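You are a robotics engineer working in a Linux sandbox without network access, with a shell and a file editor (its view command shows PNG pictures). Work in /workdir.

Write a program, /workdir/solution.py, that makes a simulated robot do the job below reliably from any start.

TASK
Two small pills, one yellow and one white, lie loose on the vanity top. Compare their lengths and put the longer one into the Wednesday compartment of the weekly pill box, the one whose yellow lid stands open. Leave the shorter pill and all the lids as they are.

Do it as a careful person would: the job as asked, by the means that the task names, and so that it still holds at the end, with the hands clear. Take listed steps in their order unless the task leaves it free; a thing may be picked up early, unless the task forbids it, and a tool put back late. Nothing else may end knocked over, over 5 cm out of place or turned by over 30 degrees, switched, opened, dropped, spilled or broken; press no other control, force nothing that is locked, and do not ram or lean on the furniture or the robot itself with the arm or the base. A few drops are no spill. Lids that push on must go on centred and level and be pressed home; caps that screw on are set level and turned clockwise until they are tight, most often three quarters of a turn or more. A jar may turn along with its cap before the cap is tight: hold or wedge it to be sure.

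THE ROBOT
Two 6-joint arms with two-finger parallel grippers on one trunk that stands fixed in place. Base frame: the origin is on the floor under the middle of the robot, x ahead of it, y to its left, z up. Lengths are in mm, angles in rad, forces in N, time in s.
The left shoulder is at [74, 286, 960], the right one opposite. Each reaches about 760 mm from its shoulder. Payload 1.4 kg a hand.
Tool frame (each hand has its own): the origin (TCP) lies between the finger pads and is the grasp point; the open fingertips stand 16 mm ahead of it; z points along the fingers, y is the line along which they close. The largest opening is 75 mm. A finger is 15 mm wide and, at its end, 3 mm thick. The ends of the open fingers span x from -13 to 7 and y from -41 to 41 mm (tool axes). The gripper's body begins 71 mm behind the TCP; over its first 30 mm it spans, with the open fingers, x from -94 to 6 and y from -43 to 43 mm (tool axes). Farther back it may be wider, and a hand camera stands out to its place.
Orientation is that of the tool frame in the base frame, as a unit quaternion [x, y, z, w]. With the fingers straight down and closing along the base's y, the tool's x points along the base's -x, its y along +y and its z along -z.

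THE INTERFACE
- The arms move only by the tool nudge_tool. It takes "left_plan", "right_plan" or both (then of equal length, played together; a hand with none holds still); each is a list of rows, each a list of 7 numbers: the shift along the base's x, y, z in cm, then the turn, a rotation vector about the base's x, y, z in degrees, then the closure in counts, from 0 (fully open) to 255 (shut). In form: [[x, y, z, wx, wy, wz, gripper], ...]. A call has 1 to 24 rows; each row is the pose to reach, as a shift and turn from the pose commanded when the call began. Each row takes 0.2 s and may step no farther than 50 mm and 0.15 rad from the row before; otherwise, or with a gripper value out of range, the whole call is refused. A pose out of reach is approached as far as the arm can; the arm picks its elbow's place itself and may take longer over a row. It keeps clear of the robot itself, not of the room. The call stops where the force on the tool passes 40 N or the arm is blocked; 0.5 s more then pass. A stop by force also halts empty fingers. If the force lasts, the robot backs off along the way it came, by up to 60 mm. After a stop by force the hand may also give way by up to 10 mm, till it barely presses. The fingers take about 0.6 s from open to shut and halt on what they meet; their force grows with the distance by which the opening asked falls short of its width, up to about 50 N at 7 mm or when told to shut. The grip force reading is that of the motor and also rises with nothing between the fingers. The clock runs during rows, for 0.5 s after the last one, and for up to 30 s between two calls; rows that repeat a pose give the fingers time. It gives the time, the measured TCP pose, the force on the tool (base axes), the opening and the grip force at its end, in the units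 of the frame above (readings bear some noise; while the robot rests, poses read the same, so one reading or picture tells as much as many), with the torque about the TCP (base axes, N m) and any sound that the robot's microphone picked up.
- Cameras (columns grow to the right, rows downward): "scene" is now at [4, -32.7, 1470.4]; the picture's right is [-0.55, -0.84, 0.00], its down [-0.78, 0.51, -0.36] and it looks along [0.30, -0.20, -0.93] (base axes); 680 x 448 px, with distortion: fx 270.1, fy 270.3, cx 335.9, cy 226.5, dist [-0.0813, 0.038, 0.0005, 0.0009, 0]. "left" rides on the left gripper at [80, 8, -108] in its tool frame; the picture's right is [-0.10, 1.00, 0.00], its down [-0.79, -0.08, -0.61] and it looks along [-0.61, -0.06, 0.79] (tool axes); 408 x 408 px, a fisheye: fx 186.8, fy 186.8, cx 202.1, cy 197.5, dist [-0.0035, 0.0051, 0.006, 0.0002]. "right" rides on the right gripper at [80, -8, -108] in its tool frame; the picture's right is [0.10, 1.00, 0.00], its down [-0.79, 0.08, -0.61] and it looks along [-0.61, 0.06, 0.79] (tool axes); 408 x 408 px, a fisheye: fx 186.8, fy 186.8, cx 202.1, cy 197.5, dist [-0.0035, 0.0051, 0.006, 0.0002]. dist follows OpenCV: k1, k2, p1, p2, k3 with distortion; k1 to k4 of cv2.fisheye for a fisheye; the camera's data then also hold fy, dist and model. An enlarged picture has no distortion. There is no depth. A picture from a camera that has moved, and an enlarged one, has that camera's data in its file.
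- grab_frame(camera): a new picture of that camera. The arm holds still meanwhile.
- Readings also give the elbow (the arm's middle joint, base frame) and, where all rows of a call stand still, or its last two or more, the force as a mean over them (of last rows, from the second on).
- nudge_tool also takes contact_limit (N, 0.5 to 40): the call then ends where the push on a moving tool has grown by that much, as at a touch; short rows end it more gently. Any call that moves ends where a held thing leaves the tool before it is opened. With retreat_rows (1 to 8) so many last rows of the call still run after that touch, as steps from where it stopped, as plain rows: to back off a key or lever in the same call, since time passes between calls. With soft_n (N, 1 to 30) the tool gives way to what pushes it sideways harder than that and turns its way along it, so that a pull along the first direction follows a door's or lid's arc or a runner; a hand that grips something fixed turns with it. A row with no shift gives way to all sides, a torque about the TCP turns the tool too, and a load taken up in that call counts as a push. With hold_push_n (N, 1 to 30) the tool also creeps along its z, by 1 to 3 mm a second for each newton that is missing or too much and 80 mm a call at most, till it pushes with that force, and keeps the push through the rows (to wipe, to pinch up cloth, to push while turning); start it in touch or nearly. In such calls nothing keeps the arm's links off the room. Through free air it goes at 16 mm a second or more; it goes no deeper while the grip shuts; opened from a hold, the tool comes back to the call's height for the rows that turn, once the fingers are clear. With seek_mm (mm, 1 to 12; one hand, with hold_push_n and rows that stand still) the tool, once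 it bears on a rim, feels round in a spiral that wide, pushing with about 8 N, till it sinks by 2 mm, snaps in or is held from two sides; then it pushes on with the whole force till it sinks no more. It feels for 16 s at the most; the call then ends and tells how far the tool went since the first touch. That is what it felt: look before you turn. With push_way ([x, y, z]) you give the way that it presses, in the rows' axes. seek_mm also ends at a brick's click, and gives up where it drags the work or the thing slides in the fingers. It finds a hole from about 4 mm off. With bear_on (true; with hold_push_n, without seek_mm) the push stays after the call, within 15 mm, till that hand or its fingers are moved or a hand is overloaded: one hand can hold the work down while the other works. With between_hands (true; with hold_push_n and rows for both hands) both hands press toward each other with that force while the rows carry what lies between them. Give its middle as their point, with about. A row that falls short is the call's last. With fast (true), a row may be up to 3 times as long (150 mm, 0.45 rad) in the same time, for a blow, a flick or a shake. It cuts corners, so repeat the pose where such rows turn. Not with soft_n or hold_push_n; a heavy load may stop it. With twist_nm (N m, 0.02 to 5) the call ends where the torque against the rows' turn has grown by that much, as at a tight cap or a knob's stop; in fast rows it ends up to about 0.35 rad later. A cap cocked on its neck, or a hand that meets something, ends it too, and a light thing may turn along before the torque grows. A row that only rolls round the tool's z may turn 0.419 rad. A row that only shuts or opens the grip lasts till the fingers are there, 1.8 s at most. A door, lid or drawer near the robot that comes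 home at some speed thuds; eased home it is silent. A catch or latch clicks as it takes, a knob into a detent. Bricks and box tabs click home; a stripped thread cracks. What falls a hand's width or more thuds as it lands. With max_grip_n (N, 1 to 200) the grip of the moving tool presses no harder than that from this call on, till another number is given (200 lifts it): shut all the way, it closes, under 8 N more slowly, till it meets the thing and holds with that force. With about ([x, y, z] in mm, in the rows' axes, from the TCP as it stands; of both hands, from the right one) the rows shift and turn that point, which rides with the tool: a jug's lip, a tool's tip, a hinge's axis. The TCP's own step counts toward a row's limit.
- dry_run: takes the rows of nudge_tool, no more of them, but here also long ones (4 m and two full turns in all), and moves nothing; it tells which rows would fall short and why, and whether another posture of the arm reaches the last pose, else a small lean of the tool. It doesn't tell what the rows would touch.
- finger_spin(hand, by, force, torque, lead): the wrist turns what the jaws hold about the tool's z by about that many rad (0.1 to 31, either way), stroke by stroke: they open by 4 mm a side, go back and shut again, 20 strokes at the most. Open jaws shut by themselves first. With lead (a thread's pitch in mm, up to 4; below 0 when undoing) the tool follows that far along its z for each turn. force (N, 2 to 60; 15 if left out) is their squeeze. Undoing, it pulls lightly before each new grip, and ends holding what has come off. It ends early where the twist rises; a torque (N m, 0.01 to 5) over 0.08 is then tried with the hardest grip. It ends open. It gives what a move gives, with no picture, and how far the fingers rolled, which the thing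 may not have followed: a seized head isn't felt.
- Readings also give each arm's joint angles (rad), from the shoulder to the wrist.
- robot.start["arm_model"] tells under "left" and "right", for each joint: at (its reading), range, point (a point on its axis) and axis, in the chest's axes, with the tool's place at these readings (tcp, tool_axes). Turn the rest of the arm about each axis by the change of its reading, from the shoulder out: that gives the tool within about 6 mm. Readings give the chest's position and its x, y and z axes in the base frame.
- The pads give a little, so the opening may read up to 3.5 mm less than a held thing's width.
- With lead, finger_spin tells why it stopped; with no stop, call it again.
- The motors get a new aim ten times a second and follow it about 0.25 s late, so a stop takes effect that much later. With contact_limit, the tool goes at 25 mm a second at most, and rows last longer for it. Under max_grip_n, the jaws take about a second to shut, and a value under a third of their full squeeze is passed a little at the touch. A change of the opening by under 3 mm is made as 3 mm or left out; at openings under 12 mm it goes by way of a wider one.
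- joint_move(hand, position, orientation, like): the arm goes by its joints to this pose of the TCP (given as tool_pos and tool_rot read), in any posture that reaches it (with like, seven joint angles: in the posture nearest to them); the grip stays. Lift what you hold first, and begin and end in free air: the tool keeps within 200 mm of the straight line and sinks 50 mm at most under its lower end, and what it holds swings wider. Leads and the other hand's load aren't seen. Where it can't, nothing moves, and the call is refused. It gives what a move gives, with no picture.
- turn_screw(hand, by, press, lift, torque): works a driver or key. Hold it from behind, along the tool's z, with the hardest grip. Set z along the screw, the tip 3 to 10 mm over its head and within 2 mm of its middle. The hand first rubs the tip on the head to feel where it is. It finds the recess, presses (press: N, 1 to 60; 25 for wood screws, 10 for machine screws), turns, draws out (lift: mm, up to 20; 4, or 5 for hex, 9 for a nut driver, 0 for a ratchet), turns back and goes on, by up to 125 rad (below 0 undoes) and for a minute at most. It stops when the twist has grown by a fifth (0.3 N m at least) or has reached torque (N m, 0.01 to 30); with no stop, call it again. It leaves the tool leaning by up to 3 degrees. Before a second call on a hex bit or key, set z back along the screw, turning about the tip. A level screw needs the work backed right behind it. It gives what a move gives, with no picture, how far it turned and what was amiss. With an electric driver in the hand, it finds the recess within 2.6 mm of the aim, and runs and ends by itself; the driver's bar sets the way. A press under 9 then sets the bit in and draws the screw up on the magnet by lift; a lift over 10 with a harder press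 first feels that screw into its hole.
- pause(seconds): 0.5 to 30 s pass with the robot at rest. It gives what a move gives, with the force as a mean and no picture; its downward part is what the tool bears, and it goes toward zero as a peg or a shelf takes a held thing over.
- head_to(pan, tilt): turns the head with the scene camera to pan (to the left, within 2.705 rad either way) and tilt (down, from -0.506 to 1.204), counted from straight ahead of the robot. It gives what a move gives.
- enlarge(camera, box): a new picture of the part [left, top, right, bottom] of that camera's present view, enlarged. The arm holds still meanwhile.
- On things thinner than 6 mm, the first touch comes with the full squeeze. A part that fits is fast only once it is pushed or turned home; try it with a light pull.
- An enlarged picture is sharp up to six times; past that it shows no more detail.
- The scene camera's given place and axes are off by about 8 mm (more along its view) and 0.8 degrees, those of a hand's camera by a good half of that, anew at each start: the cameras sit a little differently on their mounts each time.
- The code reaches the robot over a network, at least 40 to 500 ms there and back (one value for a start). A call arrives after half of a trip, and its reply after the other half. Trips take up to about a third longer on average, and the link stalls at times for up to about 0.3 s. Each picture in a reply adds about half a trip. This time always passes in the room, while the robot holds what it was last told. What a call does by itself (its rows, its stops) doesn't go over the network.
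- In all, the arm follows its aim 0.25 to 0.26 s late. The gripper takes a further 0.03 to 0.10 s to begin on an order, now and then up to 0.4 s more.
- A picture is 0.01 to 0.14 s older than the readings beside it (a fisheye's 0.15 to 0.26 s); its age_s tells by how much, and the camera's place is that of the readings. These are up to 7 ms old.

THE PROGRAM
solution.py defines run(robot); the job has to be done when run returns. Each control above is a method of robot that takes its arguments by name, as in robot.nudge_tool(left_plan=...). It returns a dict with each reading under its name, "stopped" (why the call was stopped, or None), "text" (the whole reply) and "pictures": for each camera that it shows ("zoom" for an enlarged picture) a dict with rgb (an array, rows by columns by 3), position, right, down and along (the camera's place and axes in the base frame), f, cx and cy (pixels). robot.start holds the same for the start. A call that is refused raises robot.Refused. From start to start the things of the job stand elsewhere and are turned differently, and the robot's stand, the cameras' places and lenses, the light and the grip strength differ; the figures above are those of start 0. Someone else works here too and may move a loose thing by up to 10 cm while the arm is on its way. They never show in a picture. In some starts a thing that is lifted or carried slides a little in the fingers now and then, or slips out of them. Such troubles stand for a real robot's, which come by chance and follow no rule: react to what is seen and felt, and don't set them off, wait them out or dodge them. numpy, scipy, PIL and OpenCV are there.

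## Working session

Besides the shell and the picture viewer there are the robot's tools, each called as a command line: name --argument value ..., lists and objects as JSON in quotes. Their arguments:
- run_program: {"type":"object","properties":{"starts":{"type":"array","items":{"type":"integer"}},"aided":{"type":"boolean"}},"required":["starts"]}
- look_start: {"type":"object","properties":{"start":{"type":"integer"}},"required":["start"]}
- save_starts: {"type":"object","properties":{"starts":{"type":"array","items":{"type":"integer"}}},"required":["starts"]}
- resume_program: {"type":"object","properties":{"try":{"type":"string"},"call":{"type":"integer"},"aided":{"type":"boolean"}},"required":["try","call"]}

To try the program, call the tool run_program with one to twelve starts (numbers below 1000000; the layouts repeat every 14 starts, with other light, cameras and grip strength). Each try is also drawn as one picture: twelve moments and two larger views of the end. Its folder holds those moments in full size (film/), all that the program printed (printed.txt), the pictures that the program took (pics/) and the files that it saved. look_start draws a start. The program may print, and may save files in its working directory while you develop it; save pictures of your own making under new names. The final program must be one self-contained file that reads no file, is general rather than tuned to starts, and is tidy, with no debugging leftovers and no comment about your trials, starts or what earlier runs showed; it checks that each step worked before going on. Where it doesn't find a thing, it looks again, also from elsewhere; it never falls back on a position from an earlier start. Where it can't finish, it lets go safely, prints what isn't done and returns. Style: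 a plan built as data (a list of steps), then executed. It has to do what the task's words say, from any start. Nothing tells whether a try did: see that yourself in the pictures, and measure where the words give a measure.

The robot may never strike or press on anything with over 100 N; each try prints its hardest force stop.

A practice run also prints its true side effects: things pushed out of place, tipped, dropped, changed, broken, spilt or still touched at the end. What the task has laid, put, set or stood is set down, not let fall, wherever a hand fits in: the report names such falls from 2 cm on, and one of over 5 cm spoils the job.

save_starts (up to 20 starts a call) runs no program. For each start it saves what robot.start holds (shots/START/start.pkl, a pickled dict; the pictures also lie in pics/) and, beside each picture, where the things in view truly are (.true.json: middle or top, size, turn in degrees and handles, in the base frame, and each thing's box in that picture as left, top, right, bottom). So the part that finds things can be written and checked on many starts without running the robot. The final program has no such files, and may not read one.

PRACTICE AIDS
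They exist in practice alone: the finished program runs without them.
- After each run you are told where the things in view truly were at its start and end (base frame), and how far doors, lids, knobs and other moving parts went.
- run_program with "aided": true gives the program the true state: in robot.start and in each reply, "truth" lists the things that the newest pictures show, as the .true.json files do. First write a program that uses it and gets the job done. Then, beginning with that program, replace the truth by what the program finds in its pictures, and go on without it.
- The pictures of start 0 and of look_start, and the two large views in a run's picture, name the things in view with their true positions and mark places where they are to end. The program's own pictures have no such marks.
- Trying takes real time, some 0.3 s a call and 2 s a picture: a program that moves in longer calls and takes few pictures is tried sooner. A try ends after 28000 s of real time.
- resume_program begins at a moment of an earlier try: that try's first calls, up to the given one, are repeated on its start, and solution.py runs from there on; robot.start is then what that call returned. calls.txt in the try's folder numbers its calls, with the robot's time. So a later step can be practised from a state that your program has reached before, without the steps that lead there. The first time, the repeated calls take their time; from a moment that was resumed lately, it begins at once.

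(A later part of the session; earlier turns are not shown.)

View /workdir/pics/all.png

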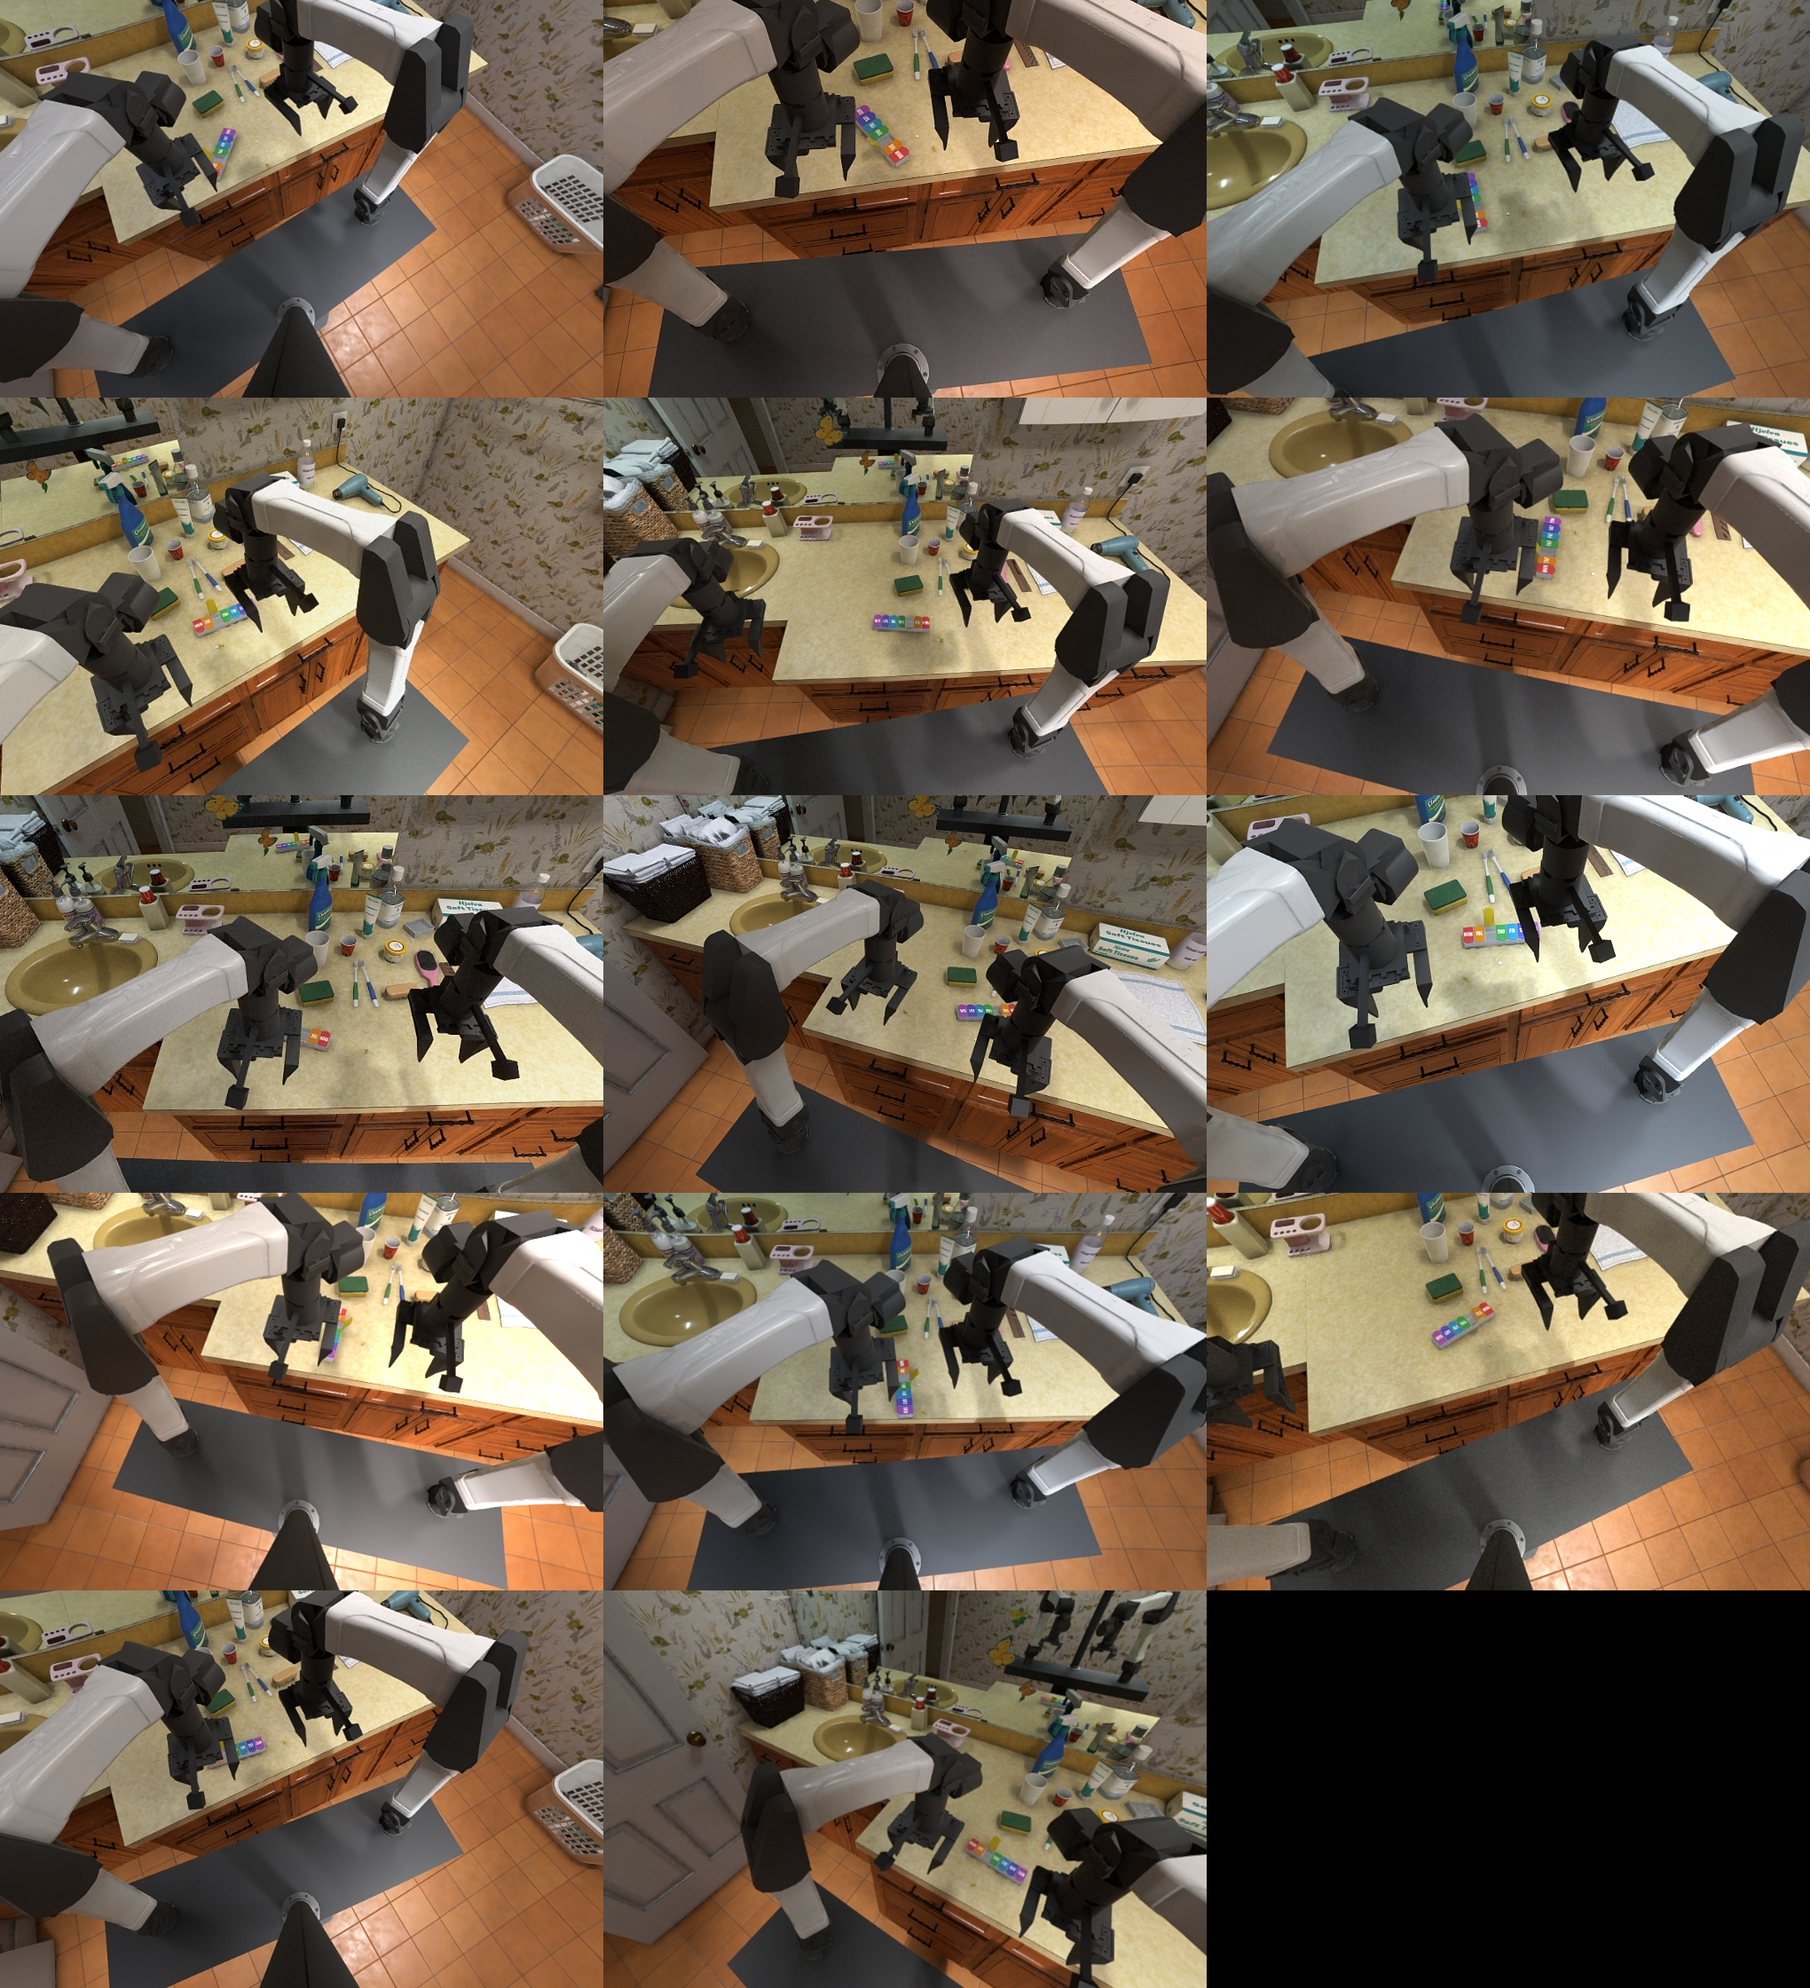

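```bash
cd /workdir; cat > solution.py <<'EOF'
import numpy as np, pickle, json
from scipy.spatial.transform import Rotation as Rot

def proj(p, P):
    d = np.asarray(P, float) - p['position']
    x, y, z = d @ p['right'], d @ p['down'], d @ p['along']
    if p.get('model') == 'fisheye':
        r = np.hypot(x, y); th = np.arctan2(r, z); k = p['dist']
        s = th*(1+k[0]*th**2+k[1]*th**4+k[2]*th**6+k[3]*th**8)/max(r,1e-9)
        return np.array([p['cx']+p['f']*x*s, p['cy']+p['fy']*y*s])
    x, y = x/z, y/z
    s = 1
    if 'dist' in p:
        k = p['dist']; r2 = x*x+y*y; s = 1+k[0]*r2+k[1]*r2*r2
    return np.array([p['cx']+p['f']*x*s, p['cy']+p.get('fy',p['f'])*y*s])

def run(robot):
    log = []
    def keep(tag, r):
        log.append((tag, r)); return r
    r = robot.start
    L, R = np.array(r['left_tool_pos']), np.array(r['right_tool_pos'])
    dl, dr = np.array([280, 330, 1013])-L, np.array([280, -380, 1013])-R
    n = 8
    r = keep('aside', robot.nudge_tool(left_plan=[[*(dl*(i+1)/n/10), 0,0,0,0] for i in range(n)], right_plan=[[*(dr*(i+1)/n/10), 0,0,0,0] for i in range(n)]))
    print(r['text']); print(r.keys(), r['pictures'].keys())
    r = keep('head', robot.head_to(pan=-0.1, tilt=0.98))
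    print(r['text']); print(r.keys(), r['pictures'].keys())
    r = keep('scene', robot.grab_frame(camera='scene'))
    print(r['text'])
    sc = r['pictures']['scene']
    print(r['truth'])
    box = [t for t in (r['truth']['things'] if isinstance(r['truth'], dict) else r['truth']) if t['name']=='pill box'][0]
    u, v = proj(sc, box['centre'])
    r = keep('zoom', robot.enlarge(camera='scene', box=[int(u-100), int(v-70), int(u+100), int(v+70)]))
    print(r['text']); print({k:(v if k!='rgb' else v.shape) for k,v in r['pictures']['zoom'].items()})
    print(r['truth'])
    r = keep('zoom', robot.enlarge(camera='scene', box=[int(u-55), int(v-55), int(u+55), int(v+55)]))
    print(r['text']); print({k:(v if k!='rgb' else v.shape) for k,v in r['pictures']['zoom'].items()})
    print(r['truth'])
    pickle.dump(log, open('log.pkl','wb'))
EOF
```

```text
(no output)
```

run_program --starts '[0]' --aided true

```text
start 0: the program ran to its end; ended at 4 s after 5 calls; force stops 0; side effects: none; picture: runs/002_start0/film.png
truly, at the start (base frame, mm): Wednesday well top [461.0, -40.0, 802.0], turned -46.0 degrees; Monday lid middle [424.0, -4.0, 824.0], turned to -0.0 degrees (shut 0.0, open 125.0); Tuesday lid middle [442.0, -22.0, 824.0], turned to -0.0 degrees (shut 0.0, open 125.0); Wednesday lid middle [485.0, -18.0, 842.0], turned to 120.0 degrees (shut 0.0, open 125.0); Thursday lid middle [479.0, -60.0, 824.0], turned to -0.0 degrees (shut 0.0, open 125.0); pill box middle [479.0, -59.0, 811.0], turned -46.0 degrees; Friday lid middle [497.0, -78.0, 824.0], turned to -0.0 degrees (shut 0.0, open 125.0); Saturday lid middle [515.0, -97.0, 824.0], turned to -0.0 degrees (shut 0.0, open 125.0); Sunday lid middle [533.0, -116.0, 824.0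], turned to -0.0 degrees (shut 0.0, open 125.0); nail brush middle [672.0, -361.0, 817.0], turned -86.0 degrees
truly, at the end (base frame, mm): fish oil capsule middle [366.0, -163.0, 803.0], turned 13.0 degrees; Wednesday well top [461.0, -40.0, 802.0], turned -46.0 degrees; vitamin tablet middle [464.0, -177.0, 802.0], turned -94.0 degrees; Monday lid middle [424.0, -4.0, 824.0], turned to -0.0 degrees (shut 0.0, open 125.0); Sunday lid middle [533.0, -116.0, 824.0], turned to -0.0 degrees (shut 0.0, open 125.0); Saturday lid middle [515.0, -97.0, 824.0], turned to -0.0 degrees (shut 0.0, open 125.0); Friday lid middle [497.0, -78.0, 824.0], turned to -0.0 degrees (shut 0.0, open 125.0); Thursday lid middle [479.0, -60.0, 824.0], turned to -0.0 degrees (shut 0.0, open 125.0); pill box middle [479.0, -59.0, 811.0], turned -46.0 degrees; Tuesday lid middle [442.0, -22.0, 824.0], turned to -0.0 degrees (shut 0.0, open 125.0); Wednesday lid middle [485.0, -18.0, 842.0], turned to 120.0 degrees (shut 0.0, open 125.0); nail brush middle [672.0, -361.0, 817.0], turned -86.0 degrees
truly, parts that move: Monday lid turns from 0 (shut) to 125 (open) degrees: -0 at the start, -0 to -0 on the way, -0 at the end; Tuesday lid turns from 0 (shut) to 125 (open) degrees: -0 at the start, -0 to -0 on the way, -0 at the end; Wednesday lid turns from 0 (shut) to 125 (open) degrees: 120 at the start, 120 to 120 on the way, 120 at the end; Thursday lid turns from 0 (shut) to 125 (open) degrees: -0 at the start, -0 to -0 on the way, -0 at the end; Friday lid turns from 0 (shut) to 125 (open) degrees: -0 at the start, -0 to -0 on the way, -0 at the end; Saturday lid turns from 0 (shut) to 125 (open) degrees: -0 at the start, -0 to -0 on the way, -0 at the end; Sunday lid turns from 0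 (shut) to 125 (open) degrees: -0 at the start, -0 to -0 on the way, -0 at the end
'yaw': -86.0, 'tilt': 0, 'foot_top_z': [800.0, 834.0]}]
4.06 times; it has an f, cx and cy of its own
{'position': array([  30.2,   -7.8, 1485.4]), 'right': array([-0.1019, -0.9948,  0.    ]), 'down': array([-0.8267,  0.0846, -0.5562]), 'along': array([ 0.5533, -0.0567, -0.8311]), 'f': 1095.9, 'cx': 335.6, 'cy': 226.5, 'age_s': 0.041, 'rgb': (449, 680, 3)}
[{'name': 'fish oil capsule', 'centre': [366.0, -163.0, 803.0], 'size': [14.0, 7.0, 6.0], 'yaw': 13.0, 'tilt': 0, 'foot_top_z': [800.0, 806.0]}, {'name': 'Wednesday well', 'top': [461.0, -40.0, 802.0], 'size': [18.0, 32.0], 'yaw': -46.0}, {'name': 'vitamin tablet', 'centre': [464.0, -177.0, 802.0], 'size': [9.0, 9.0, 4.0], 'yaw': -94.0, 'tilt': 0, 'foot_top_z': [800.0, 804.0]}, {'name': 'Monday lid', 'centre': [424.0, -4.0, 824.0], 'handles': [[409.0, -19.0, 823.0]], 'moves': 'turns', 'axis': [-0.7, 0.72, 0.0], 'pivot': [440.0, 12.0, 823.0], 'now': -0.0, 'shut_open': [0.0, 125.0]}, {'name': 'Sunday lid', 'centre': [533.0, -116.0, 824.0], 'handles': [[517.0, -131.0, 823.0]], 'moves': 'turns', 'axis': [-0.7, 0.72, 0.0], 'pivot': [549.0, -100.0, 823.0], 'now': -0.0, 'shut_open': [0.0, 125.0]}, {'name': 'Saturday lid', 'centre': [515.0, -97.0, 824.0], 'handles': [[499.0, -112.0, 823.0]], 'moves': 'turns', 'axis': [-0.7, 0.72, 0.0], 'pivot': [531.0, -82.0, 823.0], 'now': -0.0, 'shut_open': [0.0, 125.0]}, {'name': 'Friday lid', 'centre': [497.0, -78.0, 824.0], 'handles': [[481.0, -94.0, 823.0]], 'moves': 'turns', 'axis': [-0.7, 0.72, 0.0], 'pivot': [513.0, -63.0, 823.0], 'now': -0.0, 'shut_open': [0.0, 125.0]}, {'name': 'Thursday lid', 'centre': [479.0, -60.0, 824.0], 'handles': [[463.0, -75.0, 823.0]], 'moves': 'turns', 'axis': [-0.7, 0.72, 0.0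], 'pivot': [494.0, -44.0, 823.0], 'now': -0.0, 'shut_open': [0.0, 125.0]}, {'name': 'pill box', 'centre': [479.0, -59.0, 811.0], 'size': [184.0, 42.0, 22.0], 'yaw': -46.0, 'tilt': 0, 'foot_top_z': [800.0, 822.0]}, {'name': 'Tuesday lid', 'centre': [442.0, -22.0, 824.0], 'handles': [[427.0, -38.0, 823.0]], 'moves': 'turns', 'axis': [-0.7, 0.72, 0.0], 'pivot': [458.0, -7.0, 823.0], 'now': -0.0, 'shut_open': [0.0, 125.0]}, {'name': 'Wednesday lid', 'centre': [485.0, -18.0, 842.0], 'handles': [[492.0, -11.0, 862.0]], 'moves': 'turns', 'axis': [-0.7, 0.72, 0.0], 'pivot': [476.0, -26.0, 823.0], 'now': 120.0, 'shut_open': [0.0, 125.0]}, {'name': 'nail brush', 'centre': [672.0, -361.0, 817.0], 'size': [95.0, 36.0, 34.0], 'yaw': -86.0, 'tilt': 0, 'foot_top_z': [800.0, 834.0]}]
```

```bash
cd /workdir; ls -R runs/002_start0; cut -c1-600 runs/002_start0/printed.txt | head -80; cat runs/002_start0/calls.txt | cut -c1-300
```

```text
runs/002_start0:
calls.txt
film
film.png
log.pkl
pics
printed.txt
solution.py

runs/002_start0/film:
00_0s.png
01_0s.png
02_0s.png
03_4s.png
04_4s.png
05_4s.png
06_4s.png
07_4s.png
08_4s.png
09_4s.png
10_4s.png
11_4s.png

runs/002_start0/pics:
000_left.json
000_left.png
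000_right.json
000_right.png
000_scene.json
000_scene.png
003_scene.json
003_scene.png
004_zoom.json
004_zoom.png
005_zoom.json
005_zoom.png
time_s: 2.2
left_tool_pos: [278.9, 331.0, 1013.3]
left_tool_rot: [0.0, 1.0, 0.004, 0.001]
left_wrist_force: [-0.6, -1.1, -0.6]
left_torque: [0.06, -0.02, 0.04]
left_finger_gap: 75.1
left_grip_force: 0.0
left_joint angles: [-0.112, -0.024, 0.0, 1.717, 1.445, 1.58, -0.112]
left_elbow: [73.2, 301.0, 1224.1]
right_tool_pos: [278.0, -380.1, 1012.6]
right_tool_rot: [0.002, 1.0, -0.002, -0.002]
right_wrist_force: [0.6, 1.5, -0.5]
right_torque: [-0.02, 0.04, -0.03]
right_finger_gap: 75.1
right_grip_force: 0.0
right_joint angles: [-0.295, 0.014, 0.0, 1.682, 1.447, 1.574, -0.291]
right_elbow: [83.1, -307.0, 1224.1]
left joints allow a turn about the tool's z of: [2.094, -2.269]
right joints allow a turn about the tool's z of: [2.443, -1.745]
chest position: [-0.0, -0.0, 959.9]
chest axes: [[1.0, 0.0, 0.0], [0.0, 1.0, 0.0], [0.0, 0.0, 1.0]]
head pan, tilt: [-0.578, 1.201]
dict_keys(['stopped', 'text', 'time_s', 'left_tool_pos', 'left_tool_rot', 'left_wrist_force', 'left_torque', 'left_finger_gap', 'left_grip_force', 'left_joint angles', 'left_elbow', 'right_tool_pos', 'right_tool_rot', 'right_wrist_force', 'right_torque', 'right_finger_gap', 'right_grip_force', 'right_joint angles', 'right_elbow', "left joints allow a turn about the tool's z of", "right joints allow a turn about the tool's z of", 'chest position', 'chest axes', 'head pan, tilt', 'truth', 'pictures']) dict_keys([])
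time_s: 3.5
left_tool_pos: [278.8, 331.1, 1013.3]
left_tool_rot: [0.001, 1.0, 0.004, 0.001]
left_wrist_force: [-0.7, -0.8, -0.3]
left_torque: [0.02, 0.02, -0.01]
left_finger_gap: 75.1
left_grip_force: 0.0
left_joint angles: [-0.112, -0.024, 0.0, 1.717, 1.445, 1.58, -0.113]
left_elbow: [73.2, 301.0, 1224.1]
right_tool_pos: [278.0, -380.1, 1012.6]
right_tool_rot: [0.003, 1.0, -0.002, -0.002]
right_wrist_force: [0.0, 0.8, -1.2]
right_torque: [-0.09, 0.02, -0.03]
right_finger_gap: 75.1
right_grip_force: 0.2
right_joint angles: [-0.295, 0.014, 0.0, 1.682, 1.447, 1.574, -0.29]
right_elbow: [83.1, -307.0, 1224.1]
chest position: [-0.0, -0.0, 959.9]
chest axes: [[1.0, 0.0, 0.0], [0.0, 1.0, 0.0], [0.0, 0.0, 1.0]]
head pan, tilt: [-0.103, 0.981]
dict_keys(['stopped', 'text', 'time_s', 'left_tool_pos', 'left_tool_rot', 'left_wrist_force', 'left_torque', 'left_finger_gap', 'left_grip_force', 'left_joint angles', 'left_elbow', 'right_tool_pos', 'right_tool_rot', 'right_wrist_force', 'right_torque', 'right_finger_gap', 'right_grip_force', 'right_joint angles', 'right_elbow', 'chest position', 'chest axes', 'head pan, tilt', 'truth', 'pictures']) dict_keys([])
taken
[{'name': 'Wednesday well', 'top': [461.0, -40.0, 802.0], 'size': [18.0, 32.0], 'yaw': -46.0}, {'name': 'Monday lid', 'centre': [424.0, -4.0, 824.0], 'handles': [[409.0, -19.0, 823.0]], 'moves': 'turns', 'axis': [-0.7, 0.72, 0.0], 'pivot': [440.0, 12.0, 823.0], 'now': -0.0, 'shut_open': [0.0, 125.0]}, {'name': 'Sunday lid', 'centre': [533.0, -116.0, 824.0], 'handles': [[517.0, -131.0, 823.0]], 'moves': 'turns', 'axis': [-0.7, 0.72, 0.0], 'pivot': [549.0, -100.0, 823.0], 'now': -0.0, 'shut_open': [0.0, 125.0]}, {'name': 'Saturday lid', 'centre': [515.0, -97.0, 824.0], 'handles': [[499.0, -112.0
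3.16 times; it has an f, cx and cy of its own
{'position': array([  30.2,   -7.8, 1485.4]), 'right': array([-0.1019, -0.9948,  0.    ]), 'down': array([-0.8267,  0.0847, -0.5562]), 'along': array([ 0.5533, -0.0567, -0.8311]), 'f': 853.3, 'cx': 336.7, 'cy': 226.2, 'age_s': 0.04, 'rgb': (449, 680, 3)}
[{'name': 'fish oil capsule', 'centre': [366.0, -163.0, 803.0], 'size': [14.0, 7.0, 6.0], 'yaw': 13.0, 'tilt': 0, 'foot_top_z': [800.0, 806.0]}, {'name': 'Wednesday well', 'top': [461.0, -40.0, 802.0], 'size': [18.0, 32.0], 'yaw': -46.0}, {'name': 'vitamin tablet', 'centre': [464.0, -177.0, 802.0], 'size': [9.0, 9.0, 4.0], 'yaw': -94.0, 'tilt': 0, 'foot_top_z': [800.0, 804.0]}, {'name': 'Monday lid', 'centre': [424.0, -4.0, 824.0], 'handles': [[409.0, -19.0, 823.0]], 'moves': 'turns', 'axis': [-0.7, 0.72, 0.0], 'pivot': [440.0, 12.0, 823.0], 'now': -0.0, 'shut_open': [0.0, 125.0]}, {'name': 'S
4.06 times; it has an f, cx and cy of its own
{'position': array([  30.2,   -7.8, 1485.4]), 'right': array([-0.1019, -0.9948,  0.    ]), 'down': array([-0.8267,  0.0846, -0.5562]), 'along': array([ 0.5533, -0.0567, -0.8311]), 'f': 1095.9, 'cx': 335.6, 'cy': 226.5, 'age_s': 0.041, 'rgb': (449, 680, 3)}
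[{'name': 'fish oil capsule', 'centre': [366.0, -163.0, 803.0], 'size': [14.0, 7.0, 6.0], 'yaw': 13.0, 'tilt': 0, 'foot_top_z': [800.0, 806.0]}, {'name': 'Wednesday well', 'top': [461.0, -40.0, 802.0], 'size': [18.0, 32.0], 'yaw': -46.0}, {'name': 'vitamin tablet', 'centre': [464.0, -177.0, 802.0], 'size': [9.0, 9.0, 4.0], 'yaw': -94.0, 'tilt': 0, 'foot_top_z': [800.0, 804.0]}, {'name': 'Monday lid', 'centre': [424.0, -4.0, 824.0], 'handles': [[409.0, -19.0, 823.0]], 'moves': 'turns', 'axis': [-0.7, 0.72, 0.0], 'pivot': [440.0, 12.0, 823.0], 'now': -0.0, 'shut_open': [0.0, 125.0]}, {'name': 'S
1 2.2 s nudge_tool
2 3.5 s head_to
3 3.6 s grab_frame
4 3.7 s enlarge
5 3.8 s enlarge
```

View /workdir/runs/002_start0/film.png

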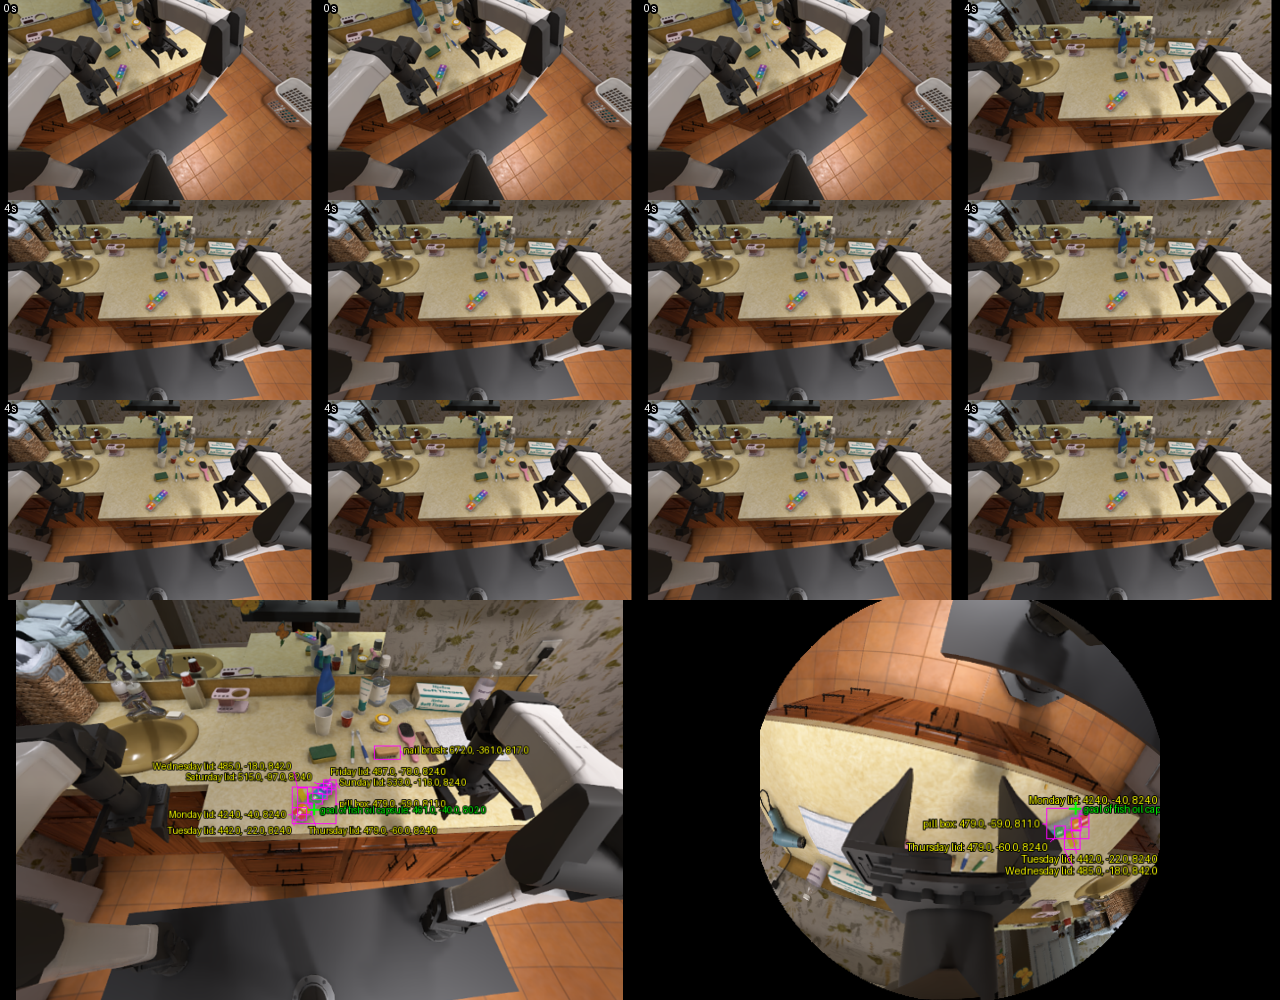

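View /workdir/runs/002_start0/pics/004_zoom.png

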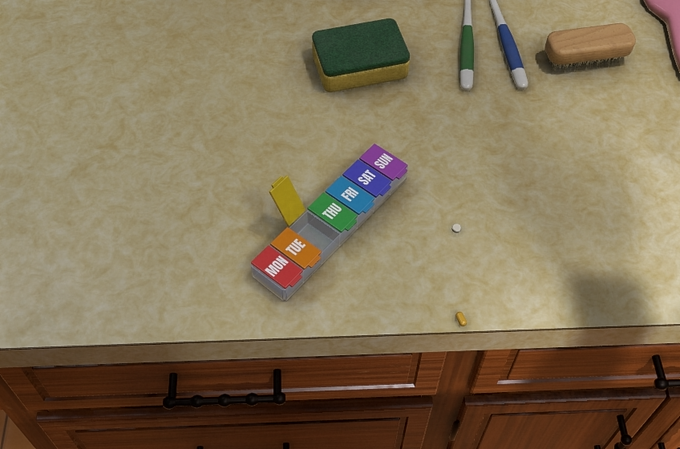

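View /workdir/runs/002_start0/pics/005_zoom.png

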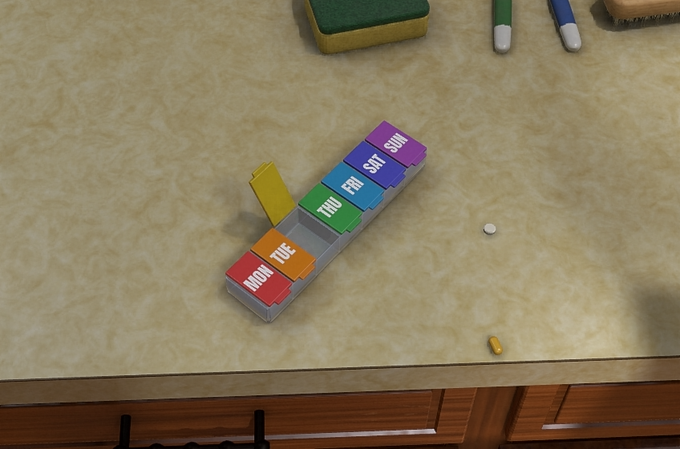

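```bash
cd /workdir; cat > solution.py <<'EOF'
import numpy as np, pickle, json
from scipy.spatial.transform import Rotation as Rot

def proj(p, P):
    d = np.asarray(P, float) - p['position']
    x, y, z = d @ p['right'], d @ p['down'], d @ p['along']
    if p.get('model') == 'fisheye':
        r = np.hypot(x, y); th = np.arctan2(r, z); k = p['dist']
        s = th*(1+k[0]*th**2+k[1]*th**4+k[2]*th**6+k[3]*th**8)/max(r,1e-9)
        return np.array([p['cx']+p['f']*x*s, p['cy']+p['fy']*y*s])
    x, y = x/z, y/z
    s = 1
    if 'dist' in p:
        k = p['dist']; r2 = x*x+y*y; s = 1+k[0]*r2+k[1]*r2*r2
    return np.array([p['cx']+p['f']*x*s, p['cy']+p.get('fy',p['f'])*y*s])

def run(robot):
    log = []
    def keep(tag, r):
        log.append((tag, r)); return r
    r = keep('start', robot.start)
    L, R = np.array(r['left_tool_pos']), np.array(r['right_tool_pos'])
    dl, dr = np.array([230, 400, 1013])-L, np.array([230, -420, 1013])-R
    n = 10
    r = keep('aside', robot.nudge_tool(left_plan=[[*(dl*(i+1)/n/10), 0,0,0,0] for i in range(n)], right_plan=[[*(dr*(i+1)/n/10), 0,0,0,0] for i in range(n)]))
    r = keep('head', robot.head_to(pan=-0.1, tilt=0.98))
    r = keep('scene', robot.grab_frame(camera='scene'))
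    sc = r['pictures']['scene']
    box = [t for t in r['truth'] if t['name']=='pill box'][0]
    u, v = proj(sc, box['centre'])
    r = keep('zoom', robot.enlarge(camera='scene', box=[int(u-110), int(v-72), int(u+110), int(v+72)]))
    r = keep('zoom', robot.enlarge(camera='scene', box=[int(u-55), int(v-36), int(u+55), int(v+36)]))
    for t in log[-2][1]['truth']:
        if 'capsule' in t['name'] or 'tablet' in t['name']:
            u, v = proj(sc, t['centre'])
            keep('pill', robot.enlarge(camera='scene', box=[int(u-55), int(v-36), int(u+55), int(v+36)]))
    pickle.dump(log, open('log.pkl','wb'))
EOF
```

```text
(no output)
```

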